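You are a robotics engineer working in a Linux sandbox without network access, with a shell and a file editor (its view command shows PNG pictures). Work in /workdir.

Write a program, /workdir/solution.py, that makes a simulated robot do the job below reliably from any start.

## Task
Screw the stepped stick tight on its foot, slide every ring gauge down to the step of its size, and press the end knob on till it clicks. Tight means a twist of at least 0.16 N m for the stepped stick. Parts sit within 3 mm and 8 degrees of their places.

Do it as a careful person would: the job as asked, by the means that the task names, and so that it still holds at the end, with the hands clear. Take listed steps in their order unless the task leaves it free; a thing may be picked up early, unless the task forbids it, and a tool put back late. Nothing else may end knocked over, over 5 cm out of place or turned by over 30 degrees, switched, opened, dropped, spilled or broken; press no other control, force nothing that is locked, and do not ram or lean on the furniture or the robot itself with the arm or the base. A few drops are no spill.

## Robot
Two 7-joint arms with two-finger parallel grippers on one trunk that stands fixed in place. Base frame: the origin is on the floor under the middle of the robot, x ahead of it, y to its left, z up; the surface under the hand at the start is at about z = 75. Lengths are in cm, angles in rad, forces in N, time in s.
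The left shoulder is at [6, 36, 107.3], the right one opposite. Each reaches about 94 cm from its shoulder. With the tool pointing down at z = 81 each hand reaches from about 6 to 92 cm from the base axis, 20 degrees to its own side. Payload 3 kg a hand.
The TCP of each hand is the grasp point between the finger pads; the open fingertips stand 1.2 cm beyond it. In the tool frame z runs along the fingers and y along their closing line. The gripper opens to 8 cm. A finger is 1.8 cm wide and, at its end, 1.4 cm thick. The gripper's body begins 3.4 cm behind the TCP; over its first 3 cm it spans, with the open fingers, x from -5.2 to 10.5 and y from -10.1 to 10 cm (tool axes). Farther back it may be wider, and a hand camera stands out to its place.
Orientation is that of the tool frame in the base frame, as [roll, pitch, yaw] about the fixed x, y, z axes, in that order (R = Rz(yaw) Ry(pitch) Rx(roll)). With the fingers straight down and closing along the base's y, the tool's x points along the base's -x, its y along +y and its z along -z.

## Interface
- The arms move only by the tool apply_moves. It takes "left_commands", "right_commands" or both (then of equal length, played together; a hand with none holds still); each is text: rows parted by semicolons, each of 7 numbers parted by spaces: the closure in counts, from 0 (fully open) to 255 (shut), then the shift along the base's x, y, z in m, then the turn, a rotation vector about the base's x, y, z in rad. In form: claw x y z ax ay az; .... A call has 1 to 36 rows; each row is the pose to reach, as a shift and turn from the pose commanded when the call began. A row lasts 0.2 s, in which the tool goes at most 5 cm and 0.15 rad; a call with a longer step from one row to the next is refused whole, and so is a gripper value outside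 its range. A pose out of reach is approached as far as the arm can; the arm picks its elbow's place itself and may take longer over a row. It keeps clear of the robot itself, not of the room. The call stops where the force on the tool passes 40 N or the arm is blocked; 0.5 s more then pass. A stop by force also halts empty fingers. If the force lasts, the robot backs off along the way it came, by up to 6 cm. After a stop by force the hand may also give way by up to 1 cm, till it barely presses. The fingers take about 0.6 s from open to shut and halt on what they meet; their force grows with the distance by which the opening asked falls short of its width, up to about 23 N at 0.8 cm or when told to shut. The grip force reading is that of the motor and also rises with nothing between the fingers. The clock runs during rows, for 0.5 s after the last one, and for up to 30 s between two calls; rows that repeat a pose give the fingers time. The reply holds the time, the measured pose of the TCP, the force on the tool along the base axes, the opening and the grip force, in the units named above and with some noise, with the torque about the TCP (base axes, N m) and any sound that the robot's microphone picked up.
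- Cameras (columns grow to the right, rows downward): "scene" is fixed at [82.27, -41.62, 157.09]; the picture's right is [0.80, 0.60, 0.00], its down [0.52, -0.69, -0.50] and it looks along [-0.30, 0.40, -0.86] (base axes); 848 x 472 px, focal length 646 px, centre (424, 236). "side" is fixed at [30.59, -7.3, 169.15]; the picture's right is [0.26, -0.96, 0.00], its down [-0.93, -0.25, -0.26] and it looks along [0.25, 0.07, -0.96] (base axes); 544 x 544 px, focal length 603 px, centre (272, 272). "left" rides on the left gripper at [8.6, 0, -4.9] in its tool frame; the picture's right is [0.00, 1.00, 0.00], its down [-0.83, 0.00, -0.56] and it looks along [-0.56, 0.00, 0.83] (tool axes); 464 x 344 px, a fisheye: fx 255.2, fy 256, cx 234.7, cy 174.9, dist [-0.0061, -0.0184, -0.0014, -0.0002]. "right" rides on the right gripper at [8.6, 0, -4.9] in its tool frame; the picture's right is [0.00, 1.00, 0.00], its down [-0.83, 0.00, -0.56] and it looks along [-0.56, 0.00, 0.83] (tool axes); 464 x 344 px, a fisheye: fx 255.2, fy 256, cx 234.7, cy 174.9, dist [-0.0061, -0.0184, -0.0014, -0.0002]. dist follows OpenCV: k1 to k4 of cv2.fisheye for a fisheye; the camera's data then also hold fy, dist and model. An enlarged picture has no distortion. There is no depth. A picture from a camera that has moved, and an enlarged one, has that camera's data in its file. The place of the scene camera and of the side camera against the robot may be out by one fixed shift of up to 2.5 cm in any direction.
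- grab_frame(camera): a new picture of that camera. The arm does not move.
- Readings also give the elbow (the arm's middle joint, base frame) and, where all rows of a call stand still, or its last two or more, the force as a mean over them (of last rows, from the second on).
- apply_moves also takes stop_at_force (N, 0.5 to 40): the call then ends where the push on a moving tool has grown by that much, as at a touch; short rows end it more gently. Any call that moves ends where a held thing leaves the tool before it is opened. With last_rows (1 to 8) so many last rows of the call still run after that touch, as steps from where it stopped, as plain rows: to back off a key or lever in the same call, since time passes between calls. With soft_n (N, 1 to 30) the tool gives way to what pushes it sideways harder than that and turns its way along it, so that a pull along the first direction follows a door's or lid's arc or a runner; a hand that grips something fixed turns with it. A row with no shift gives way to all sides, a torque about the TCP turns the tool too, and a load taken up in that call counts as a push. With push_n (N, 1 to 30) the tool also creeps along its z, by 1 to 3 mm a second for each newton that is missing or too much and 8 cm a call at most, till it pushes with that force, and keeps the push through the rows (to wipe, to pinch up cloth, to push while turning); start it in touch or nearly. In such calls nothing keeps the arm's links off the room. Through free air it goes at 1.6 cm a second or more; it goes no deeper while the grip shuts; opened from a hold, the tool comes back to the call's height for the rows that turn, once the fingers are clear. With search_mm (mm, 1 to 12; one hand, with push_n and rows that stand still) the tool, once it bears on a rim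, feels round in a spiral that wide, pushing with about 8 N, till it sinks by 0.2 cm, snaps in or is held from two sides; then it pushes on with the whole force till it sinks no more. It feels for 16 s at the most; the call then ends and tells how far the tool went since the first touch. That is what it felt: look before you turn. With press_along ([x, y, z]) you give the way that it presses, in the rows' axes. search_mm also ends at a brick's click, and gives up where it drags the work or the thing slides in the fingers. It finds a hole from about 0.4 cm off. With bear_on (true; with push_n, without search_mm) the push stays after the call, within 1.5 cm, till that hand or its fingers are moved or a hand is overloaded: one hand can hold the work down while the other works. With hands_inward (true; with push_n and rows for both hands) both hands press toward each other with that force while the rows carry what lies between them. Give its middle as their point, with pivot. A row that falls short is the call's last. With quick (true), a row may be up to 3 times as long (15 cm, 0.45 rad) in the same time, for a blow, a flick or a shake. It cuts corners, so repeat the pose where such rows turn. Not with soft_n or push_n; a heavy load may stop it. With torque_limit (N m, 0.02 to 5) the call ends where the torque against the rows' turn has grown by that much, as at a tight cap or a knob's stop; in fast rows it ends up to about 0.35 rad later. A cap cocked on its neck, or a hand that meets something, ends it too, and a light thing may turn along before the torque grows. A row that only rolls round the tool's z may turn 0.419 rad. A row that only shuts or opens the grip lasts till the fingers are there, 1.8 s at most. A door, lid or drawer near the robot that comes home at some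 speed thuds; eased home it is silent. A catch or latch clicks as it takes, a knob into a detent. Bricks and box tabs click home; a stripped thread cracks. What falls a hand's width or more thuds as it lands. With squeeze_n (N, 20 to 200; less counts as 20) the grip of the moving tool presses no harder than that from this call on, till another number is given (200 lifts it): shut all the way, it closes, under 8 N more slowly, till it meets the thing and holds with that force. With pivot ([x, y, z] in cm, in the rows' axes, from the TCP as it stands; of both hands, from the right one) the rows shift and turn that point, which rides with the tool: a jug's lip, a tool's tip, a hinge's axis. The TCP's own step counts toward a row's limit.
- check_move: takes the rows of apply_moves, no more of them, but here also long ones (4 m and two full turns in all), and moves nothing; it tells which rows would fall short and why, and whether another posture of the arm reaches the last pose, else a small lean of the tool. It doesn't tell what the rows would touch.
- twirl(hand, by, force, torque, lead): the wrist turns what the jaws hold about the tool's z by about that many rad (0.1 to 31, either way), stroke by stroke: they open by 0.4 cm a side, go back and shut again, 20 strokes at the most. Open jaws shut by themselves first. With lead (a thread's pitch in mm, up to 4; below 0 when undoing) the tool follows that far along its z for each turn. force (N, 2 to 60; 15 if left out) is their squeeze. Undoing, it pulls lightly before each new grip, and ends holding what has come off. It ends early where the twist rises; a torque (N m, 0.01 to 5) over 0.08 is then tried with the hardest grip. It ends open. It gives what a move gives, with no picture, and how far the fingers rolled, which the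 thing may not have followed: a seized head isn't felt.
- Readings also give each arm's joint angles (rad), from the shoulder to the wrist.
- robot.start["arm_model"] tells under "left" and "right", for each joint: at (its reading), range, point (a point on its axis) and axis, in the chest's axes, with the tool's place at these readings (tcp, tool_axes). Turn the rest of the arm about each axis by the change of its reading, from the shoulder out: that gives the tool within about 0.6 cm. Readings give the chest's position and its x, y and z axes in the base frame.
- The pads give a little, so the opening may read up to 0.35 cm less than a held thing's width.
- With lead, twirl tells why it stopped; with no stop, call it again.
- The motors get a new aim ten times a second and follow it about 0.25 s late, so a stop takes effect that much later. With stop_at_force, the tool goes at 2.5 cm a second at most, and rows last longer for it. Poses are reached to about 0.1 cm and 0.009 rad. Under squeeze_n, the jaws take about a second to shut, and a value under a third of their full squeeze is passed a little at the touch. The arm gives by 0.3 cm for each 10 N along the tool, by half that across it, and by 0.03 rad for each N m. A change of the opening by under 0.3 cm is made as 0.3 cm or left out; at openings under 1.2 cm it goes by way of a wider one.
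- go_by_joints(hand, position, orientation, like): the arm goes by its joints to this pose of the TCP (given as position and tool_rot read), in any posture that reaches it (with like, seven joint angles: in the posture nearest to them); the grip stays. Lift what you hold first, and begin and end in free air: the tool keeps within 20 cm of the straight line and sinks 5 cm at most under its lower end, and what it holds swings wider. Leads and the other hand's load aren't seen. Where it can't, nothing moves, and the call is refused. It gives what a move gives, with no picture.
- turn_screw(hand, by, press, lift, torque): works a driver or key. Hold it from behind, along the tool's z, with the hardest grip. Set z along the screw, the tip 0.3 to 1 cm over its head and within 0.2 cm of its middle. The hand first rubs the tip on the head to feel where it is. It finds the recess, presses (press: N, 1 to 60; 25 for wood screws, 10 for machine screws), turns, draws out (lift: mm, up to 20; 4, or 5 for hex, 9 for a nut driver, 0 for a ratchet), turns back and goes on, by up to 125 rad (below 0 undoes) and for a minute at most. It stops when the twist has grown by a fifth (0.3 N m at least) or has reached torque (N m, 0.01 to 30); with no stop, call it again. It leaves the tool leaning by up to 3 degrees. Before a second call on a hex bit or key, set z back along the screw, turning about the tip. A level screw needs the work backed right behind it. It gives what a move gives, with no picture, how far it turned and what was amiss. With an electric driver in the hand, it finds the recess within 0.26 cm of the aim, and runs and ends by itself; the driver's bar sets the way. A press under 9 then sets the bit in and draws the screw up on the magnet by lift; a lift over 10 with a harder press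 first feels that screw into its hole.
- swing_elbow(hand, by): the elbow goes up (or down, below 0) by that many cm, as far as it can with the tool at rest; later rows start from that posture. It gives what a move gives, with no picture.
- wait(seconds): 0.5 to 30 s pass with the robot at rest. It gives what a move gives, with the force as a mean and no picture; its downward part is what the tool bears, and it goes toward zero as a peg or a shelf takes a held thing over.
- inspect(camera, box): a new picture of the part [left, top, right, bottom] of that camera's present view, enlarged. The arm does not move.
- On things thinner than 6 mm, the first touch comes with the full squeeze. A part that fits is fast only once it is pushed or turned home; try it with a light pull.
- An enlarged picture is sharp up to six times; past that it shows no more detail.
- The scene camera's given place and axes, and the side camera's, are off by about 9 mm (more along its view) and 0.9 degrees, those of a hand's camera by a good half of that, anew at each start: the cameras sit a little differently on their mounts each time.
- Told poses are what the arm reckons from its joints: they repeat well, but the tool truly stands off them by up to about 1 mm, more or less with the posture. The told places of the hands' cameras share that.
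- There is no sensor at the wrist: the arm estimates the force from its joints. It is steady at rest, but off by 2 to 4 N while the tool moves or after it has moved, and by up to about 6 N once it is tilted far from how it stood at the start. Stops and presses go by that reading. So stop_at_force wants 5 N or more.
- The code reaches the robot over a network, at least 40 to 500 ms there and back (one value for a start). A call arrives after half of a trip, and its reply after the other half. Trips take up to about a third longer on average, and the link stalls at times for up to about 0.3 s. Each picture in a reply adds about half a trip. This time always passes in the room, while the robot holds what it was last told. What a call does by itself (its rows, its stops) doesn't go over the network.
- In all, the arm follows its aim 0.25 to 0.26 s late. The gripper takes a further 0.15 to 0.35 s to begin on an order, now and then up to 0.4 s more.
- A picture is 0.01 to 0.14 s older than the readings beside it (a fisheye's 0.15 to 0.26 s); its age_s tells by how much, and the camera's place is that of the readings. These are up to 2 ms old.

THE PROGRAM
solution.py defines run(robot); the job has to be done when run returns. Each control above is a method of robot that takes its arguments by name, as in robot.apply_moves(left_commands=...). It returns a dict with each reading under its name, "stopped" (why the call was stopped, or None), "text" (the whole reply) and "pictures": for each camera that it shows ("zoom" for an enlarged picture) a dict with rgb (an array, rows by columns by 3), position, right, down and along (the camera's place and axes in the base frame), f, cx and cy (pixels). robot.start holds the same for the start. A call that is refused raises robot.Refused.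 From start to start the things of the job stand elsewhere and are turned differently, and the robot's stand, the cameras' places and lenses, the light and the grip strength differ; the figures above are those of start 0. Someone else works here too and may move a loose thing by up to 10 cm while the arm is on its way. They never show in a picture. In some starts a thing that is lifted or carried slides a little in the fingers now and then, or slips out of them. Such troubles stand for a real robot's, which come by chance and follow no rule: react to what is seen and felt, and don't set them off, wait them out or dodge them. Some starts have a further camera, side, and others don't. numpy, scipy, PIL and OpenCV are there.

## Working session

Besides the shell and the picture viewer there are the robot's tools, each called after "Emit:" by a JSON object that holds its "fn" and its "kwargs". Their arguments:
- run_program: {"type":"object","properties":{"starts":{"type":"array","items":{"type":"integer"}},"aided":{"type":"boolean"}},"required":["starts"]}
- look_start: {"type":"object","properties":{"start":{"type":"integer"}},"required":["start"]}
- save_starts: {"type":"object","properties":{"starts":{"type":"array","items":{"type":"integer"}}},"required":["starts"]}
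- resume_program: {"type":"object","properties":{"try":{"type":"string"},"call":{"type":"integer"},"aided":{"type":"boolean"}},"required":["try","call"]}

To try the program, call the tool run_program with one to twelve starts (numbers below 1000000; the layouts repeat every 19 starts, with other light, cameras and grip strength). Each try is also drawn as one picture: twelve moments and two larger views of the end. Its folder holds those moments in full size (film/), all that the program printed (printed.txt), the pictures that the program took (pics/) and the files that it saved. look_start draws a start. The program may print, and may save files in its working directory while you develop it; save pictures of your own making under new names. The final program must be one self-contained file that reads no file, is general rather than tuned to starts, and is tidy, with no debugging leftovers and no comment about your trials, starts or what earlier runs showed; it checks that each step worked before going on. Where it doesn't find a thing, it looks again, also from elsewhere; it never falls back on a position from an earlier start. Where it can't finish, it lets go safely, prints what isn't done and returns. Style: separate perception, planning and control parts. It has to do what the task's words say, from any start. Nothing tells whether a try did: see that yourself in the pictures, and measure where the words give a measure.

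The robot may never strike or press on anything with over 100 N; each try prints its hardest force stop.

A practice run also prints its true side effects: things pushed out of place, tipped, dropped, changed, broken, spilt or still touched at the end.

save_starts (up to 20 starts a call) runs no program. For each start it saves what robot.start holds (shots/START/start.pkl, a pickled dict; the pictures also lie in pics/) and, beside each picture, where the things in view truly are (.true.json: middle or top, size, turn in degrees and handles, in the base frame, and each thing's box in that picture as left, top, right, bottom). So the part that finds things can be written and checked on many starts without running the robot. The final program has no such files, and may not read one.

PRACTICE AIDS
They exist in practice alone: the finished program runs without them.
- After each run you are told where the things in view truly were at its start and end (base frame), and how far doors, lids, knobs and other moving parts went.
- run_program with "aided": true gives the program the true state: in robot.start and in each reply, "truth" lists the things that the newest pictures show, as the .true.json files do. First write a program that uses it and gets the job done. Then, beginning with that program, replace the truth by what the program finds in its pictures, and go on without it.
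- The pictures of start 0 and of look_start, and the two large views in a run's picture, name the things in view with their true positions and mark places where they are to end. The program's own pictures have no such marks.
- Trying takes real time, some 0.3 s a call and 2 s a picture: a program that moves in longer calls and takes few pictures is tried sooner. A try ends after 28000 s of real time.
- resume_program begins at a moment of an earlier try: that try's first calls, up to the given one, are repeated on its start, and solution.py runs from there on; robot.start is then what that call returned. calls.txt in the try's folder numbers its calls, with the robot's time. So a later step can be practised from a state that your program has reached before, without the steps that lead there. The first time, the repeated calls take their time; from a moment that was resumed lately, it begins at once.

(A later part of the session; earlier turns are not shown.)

View /workdir/tmp/a.png

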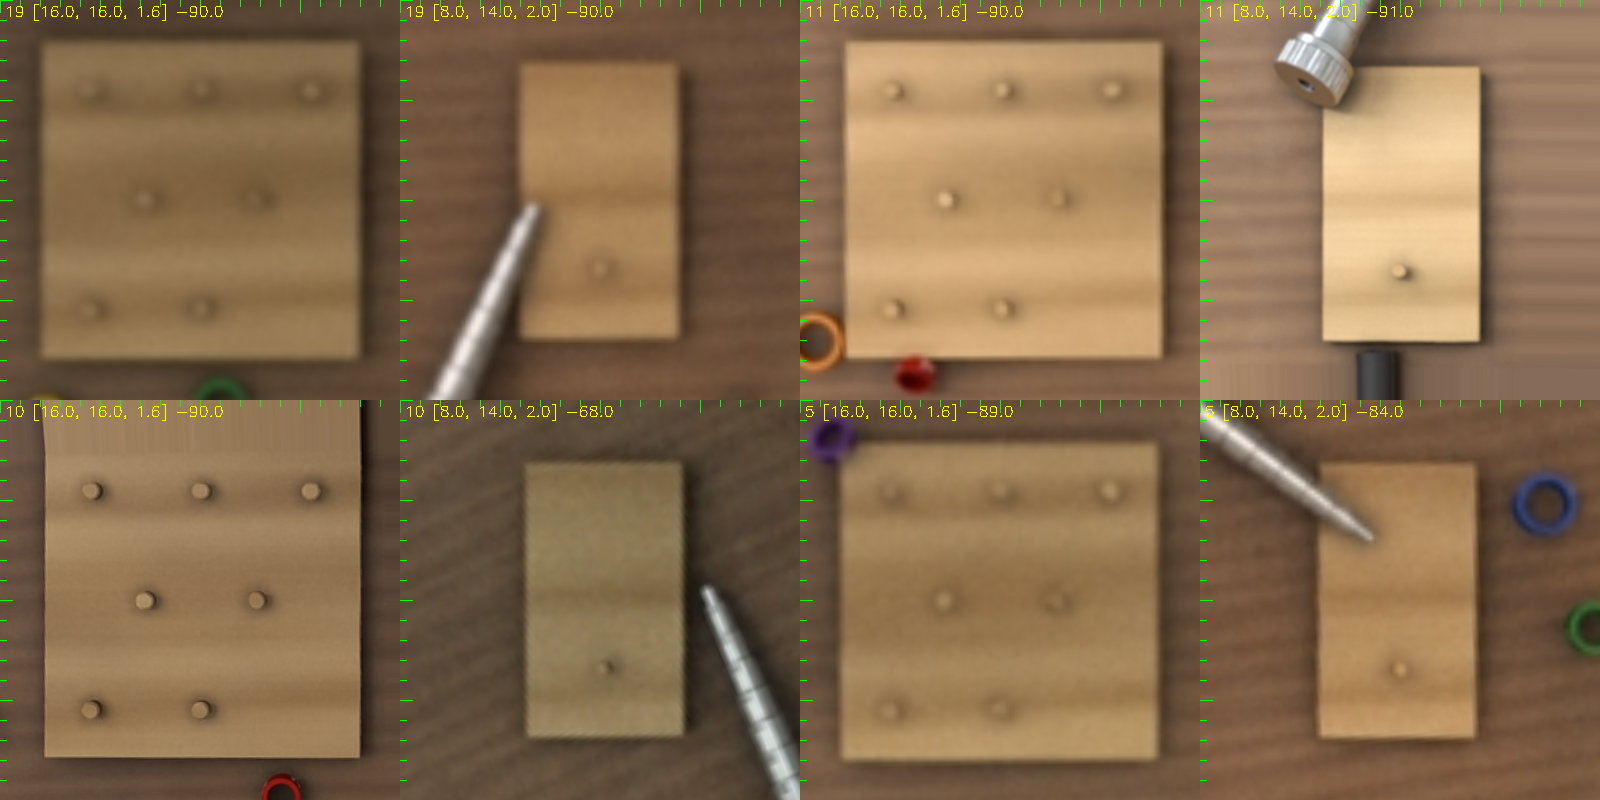

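```bash
cd /workdir/dev; ls -la; cat p0_head.py p1_geom.py p2_parts.py
```

```text
total 264
drwxr-xr-x 2 agent agent  4096 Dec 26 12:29 .
drwxr-xr-x 9 agent agent  4096 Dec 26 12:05 ..
-rw-r--r-- 1 agent agent   572 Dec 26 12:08 c0.py
-rw-r--r-- 1 agent agent  2496 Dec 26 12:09 c1.py
-rw-r--r-- 1 agent agent   509 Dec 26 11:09 dbg.py
-rw-r--r-- 1 agent agent  1470 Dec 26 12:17 ds.py
-rw-r--r-- 1 agent agent  1429 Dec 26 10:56 e1.py
-rw-r--r-- 1 agent agent  1189 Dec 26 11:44 e10.py
-rw-r--r-- 1 agent agent  1454 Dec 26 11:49 e11.py
-rw-r--r-- 1 agent agent  2040 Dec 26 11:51 e12.py
-rw-r--r-- 1 agent agent  1145 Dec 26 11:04 e2.py
-rw-r--r-- 1 agent agent  1496 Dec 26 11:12 e3.py
-rw-r--r-- 1 agent agent  1424 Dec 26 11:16 e4.py
-rw-r--r-- 1 agent agent   974 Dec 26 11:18 e5.py
-rw-r--r-- 1 agent agent   598 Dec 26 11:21 e6.py
-rw-r--r-- 1 agent agent   902 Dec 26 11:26 e7.py
-rw-r--r-- 1 agent agent  2851 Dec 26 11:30 e8.py
-rw-r--r-- 1 agent agent  2258 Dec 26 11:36 e9.py
-rw-r--r-- 1 agent agent  4807 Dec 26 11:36 exp2.py
-rw-r--r-- 1 agent agent  4196 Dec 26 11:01 exp_base.py
-rw-r--r-- 1 agent agent 22651 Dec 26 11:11 lib.py
-rw-r--r-- 1 agent agent 22651 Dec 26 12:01 lib_old.py
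-rw-r--r-- 1 agent agent   497 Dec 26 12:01 p0_head.py
-rw-r--r-- 1 agent agent  7263 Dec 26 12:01 p1_geom.py
-rw-r--r-- 1 agent agent  5261 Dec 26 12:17 p2_parts.py
-rw-r--r-- 1 agent agent  7901 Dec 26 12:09 p3_view.py
-rw-r--r-- 1 agent agent  3498 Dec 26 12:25 p4_colour.py
-rw-r--r-- 1 agent agent  7202 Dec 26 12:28 p5_fit.py
-rw-r--r-- 1 agent agent 10932 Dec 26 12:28 p6_find.py
-rw-r--r-- 1 agent agent  5112 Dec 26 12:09 p8_arm.py
-rw-r--r-- 1 agent agent   944 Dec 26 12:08 sheet.py
-rw-r--r-- 1 agent agent   552 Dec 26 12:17 t_cal.py
-rw-r--r-- 1 agent agent  1041 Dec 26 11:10 t_col.py
-rw-r--r-- 1 agent agent   559 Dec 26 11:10 t_col2.py
-rw-r--r-- 1 agent agent   715 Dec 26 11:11 t_foot.py
-rw-r--r-- 1 agent agent  1265 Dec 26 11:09 t_foot2.py
-rw-r--r-- 1 agent agent   549 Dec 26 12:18 t_guess.py
-rw-r--r-- 1 agent agent   976 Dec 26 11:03 t_kin.py
-rw-r--r-- 1 agent agent  1856 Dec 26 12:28 t_loc.py
-rw-r--r-- 1 agent agent   723 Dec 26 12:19 t_ov.py
-rw-r--r-- 1 agent agent   730 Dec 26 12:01 t_park.py
-rw-r--r-- 1 agent agent  1212 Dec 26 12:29 t_peg.py
-rw-r--r-- 1 agent agent   762 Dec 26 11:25 t_shape.py
-rw-r--r-- 1 agent agent   751 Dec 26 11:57 t_shape2.py
-rw-r--r-- 1 agent agent  1114 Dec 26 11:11 t_stick.py
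-rw-r--r-- 1 agent agent   712 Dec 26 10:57 v1.py
-rw-r--r-- 1 agent agent   837 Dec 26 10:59 v2.py
"""Assemble the gauge stand: screw on the stepped stick, slide the ring gauges down, press on the end knob.

The file has these parts: geometry, what is known of the parts and the gripper, perception, planning,
control, and the job itself. Lengths are in cm and angles in rad unless a name says otherwise.
"""
import functools
import itertools
from dataclasses import dataclass, field, replace

import cv2
import numpy as np
from scipy import ndimage
from scipy.spatial.transform import Rotation


# ======================================================================================================
# Geometry
# ======================================================================================================

UP = np.array([0.0, 0.0, 1.0])
FINGERS_DOWN = np.diag([1.0, -1.0, -1.0])
STRETCHED_ELBOW = 0.55


def unit(v):
    v = np.asarray(v, float)
    return v / np.maximum(np.linalg.norm(v, axis=-1, keepdims=True), 1e-12)


def turn(vector):
    """Rotation matrix of a rotation vector."""
    return Rotation.from_rotvec(np.asarray(vector, float)).as_matrix()


def turn_vector(matrix):
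    return Rotation.from_matrix(matrix).as_rotvec()


def turn_onto(a, b):
    """Shortest rotation that takes direction a onto direction b."""
    normal = np.cross(a, b)
    if np.linalg.norm(normal) < 1e-9:
        normal = across(a)[0]
    return turn(unit(normal) * angle_between(a, b))


def angle_between(a, b):
    return float(np.arctan2(np.linalg.norm(np.cross(a, b)), np.dot(a, b)))


def across(axis):
    """Two unit vectors square to the axis; the first is level."""
    first = np.cross(UP, axis)
    first = unit(first) if np.linalg.norm(first) > 1e-6 else np.array([1.0, 0.0, 0.0])
    return first, np.cross(axis, first)


def wrap(angle):
    return (angle + np.pi) % (2 * np.pi) - np.pi


def level(heading):
    return np.array([np.cos(heading), np.sin(heading), 0.0])


def tool_axes(heading, tilt):
    """Fingers down, camera toward the heading, then tilted so that the camera's side rises."""
    return turn(np.multiply.outer(heading, UP)) @ FINGERS_DOWN @ turn(np.multiply.outer(tilt, [0.0, 1.0, 0.0]))


def all_pairs(first, second):
    """Every combination of two lists of degrees, as two arrays in rad."""
    return np.radians(np.array(list(itertools.product(first, second)), float).T)


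@dataclass(frozen=True)
class Pose:
    p: np.ndarray
    R: np.ndarray

    def to_world(self, points):
        return np.asarray(points) @ self.R.T + self.p

    def to_local(self, points):
        return (np.asarray(points) - self.p) @ self.R

    def shifted(self, shift):
        return Pose(self.p + shift, self.R)

    def swing_and_twist(self):
        """The tool's lean from straight down (a level rotation vector) and its heading before that lean."""
        lean = turn_onto(-UP, self.R[:, 2])
        x = lean.T @ self.R[:, 0]
        return turn_vector(lean), float(np.arctan2(x[1], x[0]))


def poses_between(start, goal, laps=0, step=4.0, step_angle=0.13):
    """Evenly spaced poses after start up to goal; laps adds whole turns about the upright."""
    swing0, twist0 = start.swing_and_twist()
    swing1, twist1 = goal.swing_and_twist()
    twist = wrap(twist1 - twist0) + 2 * np.pi * laps
    angle = np.linalg.norm(swing1 - swing0) + abs(twist)
    count = int(max(1, np.ceil(np.linalg.norm(goal.p - start.p) / step), np.ceil(angle / step_angle)))
    share = np.arange(1, count + 1)[:, None] / count
    axes = turn(swing0 + share * (swing1 - swing0)) @ turn((twist0 + share * twist) * UP) @ FINGERS_DOWN
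    return [Pose(p, R) for p, R in zip(start.p + share * (goal.p - start.p), axes)]


class Kinematics:
    """One arm's joints, worked for many postures at a time."""

    def __init__(self, model, chest_position, chest_axes):
        chest = Pose(np.array(chest_position, float), np.array(chest_axes, float).T)
        self.rest = np.array(model["at"], float)
        self.low, self.high = np.array(model["range"], float).T
        self.points = chest.to_world(model["point"])
        self.axes = unit(np.array(model["axis"], float) @ chest.R.T)
        axes = Rotation.from_matrix(chest.R @ np.array(model["tool_axes"], float).T).as_matrix()
        self.tool = Pose(chest.to_world(model["tcp"]), axes)
        self.shoulder = self.points[0]
        self.cross = np.array([np.cross(axis, np.eye(3)).T for axis in self.axes])

    def forward(self, joints):
        """For N postures: the TCP, the tool's axes, and each joint's point and axis."""
        delta = np.atleast_2d(joints) - self.rest
        R = np.broadcast_to(np.eye(3), (len(delta), 3, 3))
        shift = np.zeros((len(delta), 3))
        points, axes = np.empty((2, len(delta), 7, 3))
        for j, (point, axis, K) in enumerate(zip(self.points, self.axes, self.cross)):
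            points[:, j], axes[:, j] = R @ point + shift, R @ axis
            angle = delta[:, j, None, None]
            R = R @ (np.eye(3) + np.sin(angle) * K + (1 - np.cos(angle)) * (K @ K))
            shift = points[:, j] - R @ point
        return R @ self.tool.p + shift, R @ self.tool.R, points, axes

    def solve(self, positions, rotations, seeds, rounds=12):
        """Postures near the seeds for N poses, and whether each is reached."""
        joints = np.array(np.broadcast_to(seeds, (len(positions), 7)))
        for _ in range(rounds + 1):
            tcp, R, points, axes = self.forward(joints)
            miss = np.hstack([(positions - tcp) / 30, turn_vector(rotations @ R.transpose(0, 2, 1))])
            size = np.linalg.norm(miss, axis=1)
            if size.max() < 1e-3:
                break
            J = np.concatenate([np.cross(axes, tcp[:, None] - points) / 30, axes], axis=2)
            gain = np.linalg.solve(J.transpose(0, 2, 1) @ J + 2e-3 * np.eye(6), miss[..., None])
            step = (J @ gain)[..., 0]
            step *= np.minimum(1, 0.5 / np.maximum(np.abs(step).max(axis=1, keepdims=True), 1e-9))
            joints = np.clip(joints + step, self.low + 0.02, self.high - 0.02)
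            joints[:, 3] = np.maximum(joints[:, 3], STRETCHED_ELBOW)
        return joints, size < 4e-3

    def slack(self, joints):
        """How far each posture is from a joint's end or a stretched elbow."""
        room = np.minimum(joints - self.low, self.high - joints).min(axis=-1)
        return np.minimum(room, joints[..., 3] - STRETCHED_ELBOW)

    def elbow_up(self, positions, rotations):
        """Postures with the elbow up for N poses, and whether each is reached."""
        wrist = positions - 20 * rotations[:, :, 2] - self.shoulder
        bearing = np.arctan2(wrist[:, 1], wrist[:, 0])
        seeds = np.tile([0.0, 0.5, 0.0, 1.7, 0.0, 1.1, 0.0], (len(positions), 1))
        seeds[:, 0] = bearing * np.sign(self.axes[0, 2])
        _, R, _, axes = self.forward(seeds)
        lean = np.cross(R[:, :, 2], rotations[:, :, 2])
        cosine = np.sum(R[:, :, 2] * rotations[:, :, 2], axis=1)
        R = turn(unit(lean) * np.arccos(np.clip(cosine, -1, 1))[:, None]) @ R
        roll = np.arctan2(np.sum(R[:, :, 1] * rotations[:, :, 0], axis=1),
                          np.sum(R[:, :, 0] * rotations[:, :, 0], axis=1))
        middle = (self.low[6] + self.high[6]) / 2
        seeds[:, 6] = middle + wrap(roll * np.sign(self.axes[6] @ self.tool.R[:, 2]) - middle)
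        return self.solve(positions, rotations, seeds, rounds=20)

    def along(self, joints, path):
        """The postures along a path of poses, or None if the arm can't follow it."""
        postures = []
        for pose in path:
            joints, reached = self.solve(pose.p[None], pose.R[None], joints, rounds=6)
            if not reached[0]:
                return None
            postures.append(joints[0])
        return np.array(postures)


# ======================================================================================================
# What is known of the parts and the gripper
# ======================================================================================================

class Shape:
    """A turned shape, given by its profile as (height, radius) from its lower end.

    bore is the radius of a hole right through, grip the stretch of heights that the pads are to take,
    and seat the height on the stick at which its lower end belongs."""

    def __init__(self, name, profile, bore=0.0, grip=None, seat=None):
        self.name, self.bore, self.grip, self.seat = name, bore, grip, seat
        self.profile = np.array(profile, float)
        self.slabs = np.array([(a[0], b[0], a[1], b[1]) for a, b in zip(profile, profile[1:]) if b[0] > a[0]])
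        self.length = self.profile[-1, 0]
        self.radius = self.profile[:, 1].max()
        self.surface = self.points_apart(0.13)
        self.sparse_surface = self.points_apart(0.6)

    def radius_at(self, height):
        return float(np.interp(height, *self.profile.T))

    def height_at(self, radii):
        """How high the shape reaches at these distances from its axis."""
        heights = np.linspace(self.length, 0, 300)
        reach = np.maximum.accumulate(np.interp(heights, *self.profile.T))
        return np.append(heights, 0.0)[np.searchsorted(reach, radii)]

    def points_apart(self, spacing):
        corners = np.vstack([(0, self.bore), self.profile, (self.length, self.bore)])
        line = np.vstack([np.linspace(a, b, int(np.linalg.norm(b - a) / spacing) + 2)[1:]
                          for a, b in zip(corners, corners[1:])])
        return np.vstack([circle(radius, int(6.3 * radius / spacing) + 3) + UP * z for z, radius in line])


def circle(radius, count):
    angle = np.linspace(0, 2 * np.pi, count, endpoint=False)
    return radius * np.stack([np.cos(angle), np.sin(angle), 0 * angle], axis=1)


TABLE = 75.0
COLLAR, STEP, STEP_COUNT, RING_HEIGHT = 1.8, 1.6, 7, 0.9
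BOSS_TOP, STUD_TOP, THREAD_PITCH_MM = 1.6, 2.7, 1.25
BOARD_TOP, PEG_TOP = 1.0, 2.0


def stick_profile():
    profile = [(0, 1.62), (0.08, 1.7), (COLLAR - 0.08, 1.7), (COLLAR, 1.62), (COLLAR, 1.165)]
    for k in range(STEP_COUNT):
        top, radius = COLLAR + STEP * (k + 1), 1.165 - 0.1 * k
        profile += [(top - 0.1, radius), (top, radius - 0.1)]
    return profile + [(13.0, 0.35), (13.8, 0.35), (13.9, 0.25)]


FOOT = Shape("foot", [(0, 4.8), (0.65, 4.8), (0.8, 4.65), (0.8, 2.1), (BOSS_TOP - 0.1, 2.1), (BOSS_TOP, 2.0),
                      (BOSS_TOP, 0.4), (STUD_TOP, 0.4)])
STICK = Shape("stepped stick", stick_profile(), grip=(11.8, 13.0))
KNOB = Shape("end knob", [(0, 0.95), (1.45, 0.95), (1.6, 0.85), (1.68, 0.68), (1.85, 0.3), (1.9, 0.1)],
             grip=(0.5, 1.4), seat=13.0)
RINGS = [Shape(f"{colour} ring gauge", [(0, 1.5 - 0.1 * k), (RING_HEIGHT, 1.5 - 0.1 * k)], bore=1.2 - 0.1 * k,
               grip=(0.0, RING_HEIGHT), seat=COLLAR + STEP * k)
         for k, colour in enumerate(["blue", "orange", "green", "purple", "yellow", "red", "teal"])]
LOOSE = [STICK, *RINGS, KNOB]


def hull_points(sections, spacing):
    """Points on the skin of a body whose sections are rectangles (z, x from, x to, y from, y to)."""
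    sections = np.array(sections, float)
    layers = np.vstack([np.linspace(a, b, int(np.abs(b - a).max() / spacing) + 2)
                        for a, b in zip(sections, sections[1:])])
    points = []
    for k, (z, x0, x1, y0, y1) in enumerate(layers):
        xs, ys = (np.linspace(a, b, int(abs(b - a) / spacing) + 2) for a, b in ((x0, x1), (y0, y1)))
        points += [(x, y, z) for x in xs for y in ys if k == 0 or x in (x0, x1) or y in (y0, y1)]
    return np.unique(np.array(points), axis=0)


HAND_BODY = np.vstack([
    hull_points([(-3.4, -1.3, 1.3, -10, 10), (-4.7, -1.9, 1.9, -10, 10), (-8, -2.6, 2.6, -10, 10),
                 (-10, -3.1, 3.1, -10, 10)], 1.0),                                          # housing
    hull_points([(-3.8, -5.2, -2.8, -1.8, 1.8), (-7.6, -5.2, -2.8, -1.8, 1.8)], 0.7),       # box at its back
    hull_points([(-3.3, 8.6, 9.3, -1.5, 1.5), (-5.3, 6.8, 10.6, -1.5, 1.5), (-7.3, 8, 8.8, -1.5, 1.5)], 0.7),
    hull_points([(-5.9, 7.4, 8.6, -0.6, 0.6), (-9.6, 2.0, 3.2, -0.6, 0.6)], 0.6),           # camera and its stalk
    *(circle(5.5, 30) - UP * depth for depth in np.arange(11.0, 28.0, 1.5))])               # wrist


@functools.lru_cache(maxsize=None)
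def finger_points(opening, shut_to=None):
    """Points on both fingers at an opening, and on the way they go when they shut to a narrower one."""
    inner, outer = (shut_to or opening) / 2, opening / 2
    one = hull_points([(1.2, -0.7, 0.7, inner, outer + 1.4), (1.0, -0.9, 0.9, inner, outer + 1.4),
                       (-0.6, -0.9, 0.9, inner, outer + 1.5), (-2.0, -1.0, 1.0, inner + 1.0, outer + 2.6),
                       (-3.4, -1.0, 1.0, inner + 1.0, outer + 2.6)], 0.45)
    return np.vstack([one, one * (1, -1, 1)])


def on_pads(points):
    """Which points (tool frame) lie well within the pads, seen along the closing line."""
    x, z = np.abs(points[..., 0]), np.abs(points[..., 2] - 0.3)
    return (x < 0.78) & (z < 0.78) & (x + z < 1.4)
```

```bash
cd /workdir/dev; cat p3_view.py p4_colour.py p5_fit.py
```

```text
# ======================================================================================================
# Perception: pictures and parts
# ======================================================================================================

class Mount:
    """How a camera truly sits against its told place, and the colour cast of its pictures.

    offset is what the arm that carries it must add to its told positions to agree with the other arm."""

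    def __init__(self):
        self.error = np.zeros(6)
        self.offset = np.zeros(3)
        self.cast = np.zeros(2)

    def correct(self, told, extra=0.0):
        error = self.error + extra
        return Pose(told.to_world(error[:3]) + self.offset, told.R @ turn(error[3:]))


def camera_pose(picture):
    axes = np.array([picture["right"], picture["down"], picture["along"]], float).T
    return Pose(np.array(picture["position"], float), Rotation.from_matrix(axes).as_matrix())


class View:
    """A picture without distortion, and its camera."""

    def __init__(self, rgb, told, focal, centre, mount):
        self.rgb, self.told, self.focal, self.mount = rgb, told, focal, mount
        self.centre = np.array(centre, float) - 0.5
        self.size = np.array(rgb.shape[1::-1])
        self.maps = {}

    @property
    def pose(self):
        return self.mount.correct(self.told)

    def project(self, points, pose=None):
        local = (pose or self.pose).to_local(points)
        flat, depth = local[..., :2], local[..., 2:]
        return np.where(depth > 0.5, flat / np.maximum(depth, 0.5), 50.0) * self.focal + self.centre

    def rays(self, pixels):
        image = (np.asarray(pixels, float) - self.centre) / self.focal
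        return unit(np.concatenate([image, np.ones(image.shape[:-1] + (1,))], axis=-1)) @ self.pose.R.T

    def at_height(self, pixels, z):
        rays, eye = self.rays(pixels), self.pose.p
        return eye + rays * ((z - eye[2]) / np.minimum(rays[..., 2:], -1e-3))

    def inside(self, pixels, border=0):
        return np.all((pixels >= border) & (pixels <= self.size - 1 - border), axis=-1)

    def scale_at(self, point):
        """Pixels to the cm at a point."""
        return self.focal / self.pose.to_local(point)[2]


def once_per_view(make):
    """Keep the map that a function makes of a view with that view."""
    @functools.wraps(make)
    def kept(view, *arguments):
        if (make, arguments) not in view.maps:
            view.maps[make, arguments] = make(view, *arguments)
        return view.maps[make, arguments]
    return kept


def sample(image, pixels):
    """The image's values at any array of pixel places."""
    pixels = np.asarray(pixels, np.float32)
    flat = pixels.reshape(-1, 2)
    padded = np.resize(flat, (-(-len(flat) // 1024), 1024, 2))
    values = cv2.remap(image, padded, None, cv2.INTER_LINEAR, borderMode=cv2.BORDER_REPLICATE)
    return values.reshape((-1,) + image.shape[2:])[:len(flat)].reshape(pixels.shape[:-1] + image.shape[2:])


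@dataclass(frozen=True)
class Part:
    """A turned part at a place: its shape, the middle of its lower end and its axis."""
    shape: Shape
    origin: np.ndarray
    axis: np.ndarray

    @classmethod
    def around(cls, shape, middle, axis):
        return cls(shape, middle - axis * shape.length / 2, axis)

    def at(self, height):
        return self.origin + height * self.axis

    @property
    def middle(self):
        return self.at(self.shape.length / 2)

    @property
    def tilt(self):
        return angle_between(self.axis, UP)

    @property
    def frame(self):
        return Pose(self.origin, np.array([*across(self.axis), self.axis]).T)

    def flipped(self):
        return Part.around(self.shape, self.middle, -self.axis)

    def moved(self, change):
        """Shifted by the first three numbers and leaned about its middle by the last two."""
        return Part.around(self.shape, self.middle + change[:3], unit(self.axis + change[3:] @ across(self.axis)))

    def seen_from(self, pose):
        return Part(self.shape, pose.to_local(self.origin), self.axis @ pose.R)

    def carried_by(self, pose):
        return Part(self.shape, pose.to_world(self.origin), pose.R @ self.axis)

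    def hit_by(self, starts, rays):
        """Which of the rays meet the part."""
        frame = self.frame
        starts, rays = frame.to_local(starts)[..., None, :], (rays @ frame.R)[..., None, :]
        z, dz = starts[..., 2], np.where(np.abs(rays[..., 2]) < 1e-6, 1e-6, rays[..., 2])
        a, b, c = (np.sum((u * v)[..., :2], axis=-1) for u, v in ((rays, rays), (rays, starts), (starts, starts)))
        low, high, r_low, r_high = self.shape.slabs.T
        enter, leave = np.maximum(np.sort([(low - z) / dz, (high - z) / dz], axis=0), 0)
        slope = (r_high - r_low) / (high - low)
        r, dr = r_low + slope * (z - low), slope * dz
        A, B, C = a - dr ** 2, b - r * dr, c - r ** 2
        nearest = np.clip(-B / np.where(np.abs(A) < 1e-9, 1e-9, A), enter, leave)
        within = np.any([(A * t + 2 * B) * t + C < 0 for t in (enter, leave, nearest)], axis=0)
        beside_bore = np.any([(a * t + 2 * b) * t + c > self.shape.bore ** 2 for t in (enter, leave)], axis=0)
        return np.any(within & beside_bore & (leave > enter), axis=-1)

    def rim_points(self, rims, spacing):
        """Points on rims, the rim's direction at each, and the direction that leads off the material."""
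        frame = self.frame
        circles = [circle(1.0, int(np.clip(6.3 * radius / spacing, 16, 120))) @ frame.R.T for _, radius in rims]
        points = np.vstack([self.at(z) + radius * out for (z, radius), out in zip(rims, circles)])
        off = np.vstack([out * (-1 if radius == self.shape.bore else 1) for (_, radius), out in zip(rims, circles)])
        return points, np.cross(self.axis, off), off

    def silhouette(self, eye, spacing=0.12):
        """Points of the part's outline as seen from the eye, and the outward direction at each."""
        start = eye - self.origin
        height = start @ self.axis
        distance = max(np.linalg.norm(start - height * self.axis), 1e-6)
        toward = unit(start - height * self.axis)
        holes = [(0, self.shape.bore), (self.shape.length, self.shape.bore)] if self.shape.bore else []
        points, tangents, _ = ([rows] for rows in self.rim_points([*self.shape.profile, *holes], spacing))
        for low, high, r_low, r_high in self.shape.slabs:
            slope = (r_high - r_low) / (high - low)
            cosine = (r_low + slope * (height - low)) / distance
            count = int((high - low) * distance / np.linalg.norm(start) / spacing)
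            if abs(cosine) < 1 and count:
                z = low + (high - low) * (np.arange(count)[:, None] + 0.5) / count
                for sign in (1, -1):
                    out = cosine * toward + sign * np.sqrt(1 - cosine ** 2) * np.cross(self.axis, toward)
                    points.append(self.origin + z * self.axis + (r_low + slope * (z - low)) * out)
                    tangents.append(np.tile(self.axis + slope * out, (count, 1)))
        points, tangents = np.vstack(points), np.vstack(tangents)
        normals = unit(np.cross(points - eye, tangents))
        ahead, behind = (self.hit_by(eye, unit(points + nudge * normals - eye)) for nudge in (0.004, -0.004))
        normals[ahead] *= -1
        return points[ahead != behind], normals[ahead != behind]

    def visible_rims(self, eye, rims, spacing=0.12):
        """The points of these rims that the eye sees, and the direction off the material at each."""
        points, tangents, off = self.rim_points(rims, spacing)
        back = unit(eye - points)
        normals = unit(np.cross(back, tangents))
        normals *= np.sign(np.sum(normals * off, axis=1))[:, None]
        seen = ~self.hit_by(points + 0.01 * back + 0.005 * off, back)
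        return points[seen], normals[seen]

# ======================================================================================================
# Perception: colours
# ======================================================================================================

TABLE_TINT = np.array([0.26, -0.29])
USUAL_BRIGHTNESS = 95.0

# For each ring: in which direction (degrees) its tint lies from the table's, within how much, and how far at least.
RING_TINTS = dict(zip(RINGS, [(130, 18, 0.62), (299, 16, 0.25), (215, 22, 0.3), (68, 20, 0.3), (263, 18, 0.25),
                              (0, 22, 0.3), (175, 14, 0.45)]))


def ramp(value, zero, one):
    return np.clip((value - zero) / (one - zero), 0, 1).astype(np.float32)


@once_per_view
def smooth(view):
    return cv2.GaussianBlur(view.rgb.astype(np.float32), (0, 0), 0.8)


def raw_tint(colour):
    """Red and blue against green, in logarithms: it does not change with shade, and grey is zero."""
    log = np.log(colour + 6)
    return log[..., [0, 2]] - log[..., [1]]


def colour_cast(view):
    """The cast of a camera, from a picture that shows mostly table."""
    tints, cast = raw_tint(smooth(view)).reshape(-1, 2) - TABLE_TINT, np.zeros(2)
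    for spread in (0.22, 0.12, 0.06, 0.05):
        near = tints[np.linalg.norm(tints - cast, axis=1) < spread]
        cast = np.median(near, axis=0) if len(near) else cast
    return cast


@once_per_view
def tint(view):
    return (raw_tint(smooth(view)) - view.mount.cast).astype(np.float32)


@once_per_view
def off_wood(view):
    """For each pixel how far its tint is from the table's, and in which direction (degrees)."""
    a, b = np.moveaxis(tint(view) - TABLE_TINT, -1, 0)
    return np.hypot(a, b), np.degrees(np.arctan2(b, a))


@once_per_view
def table_brightness(view):
    green = smooth(view)[..., 1]
    wood = green[(off_wood(view)[0] < 0.06) & (green > 35)]
    return np.median(wood) if len(wood) > 4000 else USUAL_BRIGHTNESS


@once_per_view
def lightness(view):
    """Brightness with the table's in this picture as 1."""
    return smooth(view)[..., 1] / table_brightness(view)


@once_per_view
def greyness(view):
    return ramp(np.linalg.norm(tint(view), axis=-1), 0.30, 0.17)


@once_per_view
def looks_wooden(view):
    return ramp(off_wood(view)[0], 0.24, 0.17) * ramp(lightness(view), 0.12, 0.22)


@once_per_view
def looks_dark(view):
    dull = ramp(np.linalg.norm(tint(view), axis=-1), 0.5, 0.4)
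    return np.maximum(greyness(view) * ramp(lightness(view), 1.5, 1.1), dull * ramp(lightness(view), 0.55, 0.35))


@once_per_view
def looks_metal(view):
    return greyness(view) * ramp(lightness(view), 0.5, 0.9)


@once_per_view
def has_tint_of(view, ring):
    direction, spread, least = RING_TINTS[ring]
    distance, angle = off_wood(view)
    return ramp(distance, least - 0.1, least + 0.05) * ramp(np.abs((angle - direction + 180) % 360 - 180),
                                                            spread + 8, spread - 2)


@once_per_view
def looks_like(view, shape):
    """For each pixel how much it looks like the part; of a ring, the bright face most."""
    if shape in RING_TINTS:
        tinted, brightness = has_tint_of(view, shape), smooth(view).max(axis=-1)
        face = np.percentile(brightness[tinted > 0.5], 90) if (tinted > 0.5).any() else 255
        return tinted * ramp(brightness, -0.3 * face, face)
    if shape is KNOB:
        return looks_dark(view) * ramp(lightness(view), 1.3, 0.2)
    return looks_metal(view) if shape is STICK else looks_dark(view)

# ======================================================================================================
# Perception: fitting a part to the edges in pictures
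# ======================================================================================================

def expected_edges(part, eye):
    """Where the part should show edges, and the direction off the part at each."""
    shape = part.shape
    if shape is STICK and part.tilt < 0.6:
        # Upright, its sides mirror the table; only the collar's top and the chamfers stand out.
        return part.visible_rims(eye, [(low, wide) for low, _, wide, narrow in shape.slabs if narrow < wide])
    points, outward = part.silhouette(eye)
    if shape.bore:
        face = shape.length if (eye - part.middle) @ part.axis > 0 else 0.0
        rim, off = part.visible_rims(eye, [(face, shape.radius), (face, shape.bore)])
        far = np.abs((points - part.at(face)) @ part.axis) > 0.01
        points, outward = np.vstack([points[far], rim]), np.vstack([outward[far], off])
    return points, outward


@dataclass
class Edges:
    """Points of a part (in its own frame) with the picture's edges found for them."""
    view: View
    local: np.ndarray
    pixels: np.ndarray
    normals: np.ndarray
    scale: float
    sought: int

    def misses(self, frame, camera):
        """How far each point lies from its edge, in cm at the part."""
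        shown = self.view.project(frame.to_world(self.local), camera)
        return np.sum((shown - self.pixels) * self.normals, axis=1) / self.scale


def find_edges(view, part, reach, others):
    """Seek the picture's edge within reach of each place where one is expected and no other part hides it."""
    camera, scale = view.pose, view.scale_at(part.middle)
    points, outward = expected_edges(part, camera.p)
    pixels = view.project(points, camera)
    normals = unit(view.project(points + 0.02 * outward, camera) - pixels)
    keep = view.inside(pixels, 4)
    for other in others:
        keep &= ~other.hit_by(points, unit(camera.p - points))
    points, pixels, normals = points[keep], pixels[keep], normals[keep]
    if len(points) < 8:
        return None
    span = int(np.ceil(max(2.0, reach * scale)))
    offsets = np.arange(-span - 3, span + 4)
    lines = pixels[:, None] + offsets[:, None] * normals[:, None]
    colour, like = sample(smooth(view), lines), sample(looks_like(view, part.shape), lines)
    contrast = np.linalg.norm(colour[:, 4:-2] - colour[:, 2:-4], axis=-1)
    leaving = np.clip(like[:, :-6] + like[:, 1:-5] - like[:, 5:-1] - like[:, 6:], 0, None) / 2
    score = contrast / (contrast + 25) * leaving * np.exp(-0.5 * (offsets[3:-3] / span) ** 2)
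    best, rows = score.argmax(axis=1), np.arange(len(points))
    found = score[rows, best] > 0.04
    padded = np.pad(contrast, ((0, 0), (2, 2)))
    best = best + 1 + np.argmax([padded[rows, best + k] for k in (1, 2, 3)], axis=0)
    before, peak, after = (padded[rows, best + k] for k in (-1, 0, 1))
    fine = np.clip((after - before) / (2 * np.maximum(2 * peak - before - after, 1e-6)), -1, 1)
    pixels = pixels + (best - 2 - span + fine)[:, None] * normals
    return Edges(view, part.frame.to_local(points[found]), pixels[found], normals[found], scale, len(points))


def fit_part(part, views, reaches, freedom=(1, 1, 1, 0.5, 0.5), others=(), mount=None):
    """Move the part till it lies on the edges in all views, seeking them ever nearer (reaches).

    freedom is how far each of its three shifts and two leans may be off (0: not at all). With a mount, the
    camera's error is fitted along. Gives the part, and the share of its expected edges that were met."""
    first, share = part, 0.0
    spread = np.concatenate([freedom, [0.5, 0.5, 1.0] + [0.012] * 3 if mount else np.zeros(6)])
    free = np.flatnonzero(spread)
    for reach in reaches:
        edges = [e for e in (find_edges(view, part, reach, others) for view in views) if e is not None]
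        if sum(len(e.pixels) for e in edges) < 10:
            return part, 0.0
        frame, middle, sideways = part.frame, part.middle, np.array(across(part.axis))
        so_far = np.concatenate([middle - first.middle, sideways @ (part.axis - first.axis),
                                 mount.error if mount else np.zeros(6)])

        def misses(change):
            lean = turn(np.cross(part.axis, change[3:5] @ sideways))
            moved = Pose(middle + change[:3] + lean @ (frame.p - middle), lean @ frame.R)
            return np.concatenate([e.misses(moved, e.view.mount.correct(e.view.told, change[5:])) for e in edges])

        miss = misses(np.zeros(11))
        J = np.array([(misses(np.eye(11)[k] * 1e-4) - miss) / 1e-4 for k in free]).T
        grain = np.concatenate([np.full(len(e.pixels), max(0.012, 0.7 / e.scale)) for e in edges])
        step = np.zeros(len(free))
        for width in (1.0, 0.5, 0.3, 0.2, 0.2):
            noise = np.maximum(grain, reach * width)
            weight = 0.1 / (1 + ((miss + J @ step) / noise) ** 2) ** 2 / noise ** 2
            step = -np.linalg.solve(J.T @ (J * weight[:, None]) + np.diag(spread[free] ** -2.0),
                                    J.T @ (weight * miss) + so_far[free] / spread[free] ** 2)
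        change = np.zeros(11)
        change[free] = step
        part = part.moved(change[:5])
        if mount:
            mount.error = mount.error + change[5:]
        share = np.sum(np.abs(miss + J @ step) < np.clip(2 * grain, 0.04, 0.1)) / sum(e.sought for e in edges)
    return part, float(share)


def slide_to_shoulders(stick, views, reach):
    """Move a lying stick along its axis till its shoulders lie on the dark lines across it in the views.

    Gives the stick, and how plainly the lines and both ends show there (0 to 1)."""
    heights, shifts = np.arange(-4.0, STICK.length + 4.0, 0.04), np.arange(-reach, reach, 0.04)
    shoulders = COLLAR + STEP * np.arange(1, STEP_COUNT + 1) - 0.05
    lines, ends = [], []
    for view in views:
        toward = unit(np.cross(stick.axis, np.cross(view.pose.p - stick.middle, stick.axis)))
        front = turn(np.outer(np.linspace(-0.6, 0.6, 9), stick.axis)) @ toward
        radii = np.interp(heights, *STICK.profile.T)
        pixels = view.project(stick.at(heights[:, None, None]) + radii[:, None, None] * front)
        seen = view.inside(pixels).all(axis=1)
        light = np.log(sample(lightness(view), pixels) + 0.05)
        dip = np.median(ndimage.median_filter(light, (17, 1)) - light, axis=1)
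        dip = ndimage.gaussian_filter1d(np.clip(dip / 0.15, 0, 1), 1.0)
        metal = sample(looks_metal(view), pixels).mean(axis=1)

        def read(values, places):
            return np.interp(np.add.outer(shifts, places), heights, np.where(seen, values, np.nan))

        lines.append(read(dip, shoulders))
        ends += [read(metal, [0.3, 0.8]) - read(metal, [-0.6, -1.1]),
                 read(metal, [13.2, 13.6]) - read(metal, [14.4, 14.9])]
    lines, ends = (np.ma.masked_invalid(np.hstack(rows)).mean(axis=1).filled(0) for rows in (lines, ends))
    score = (0.2 + 0.8 * lines) * np.clip(0.3 + ends, 0.1, 1.0)
    return replace(stick, origin=stick.at(shifts[score.argmax()])), float(score.max())
```

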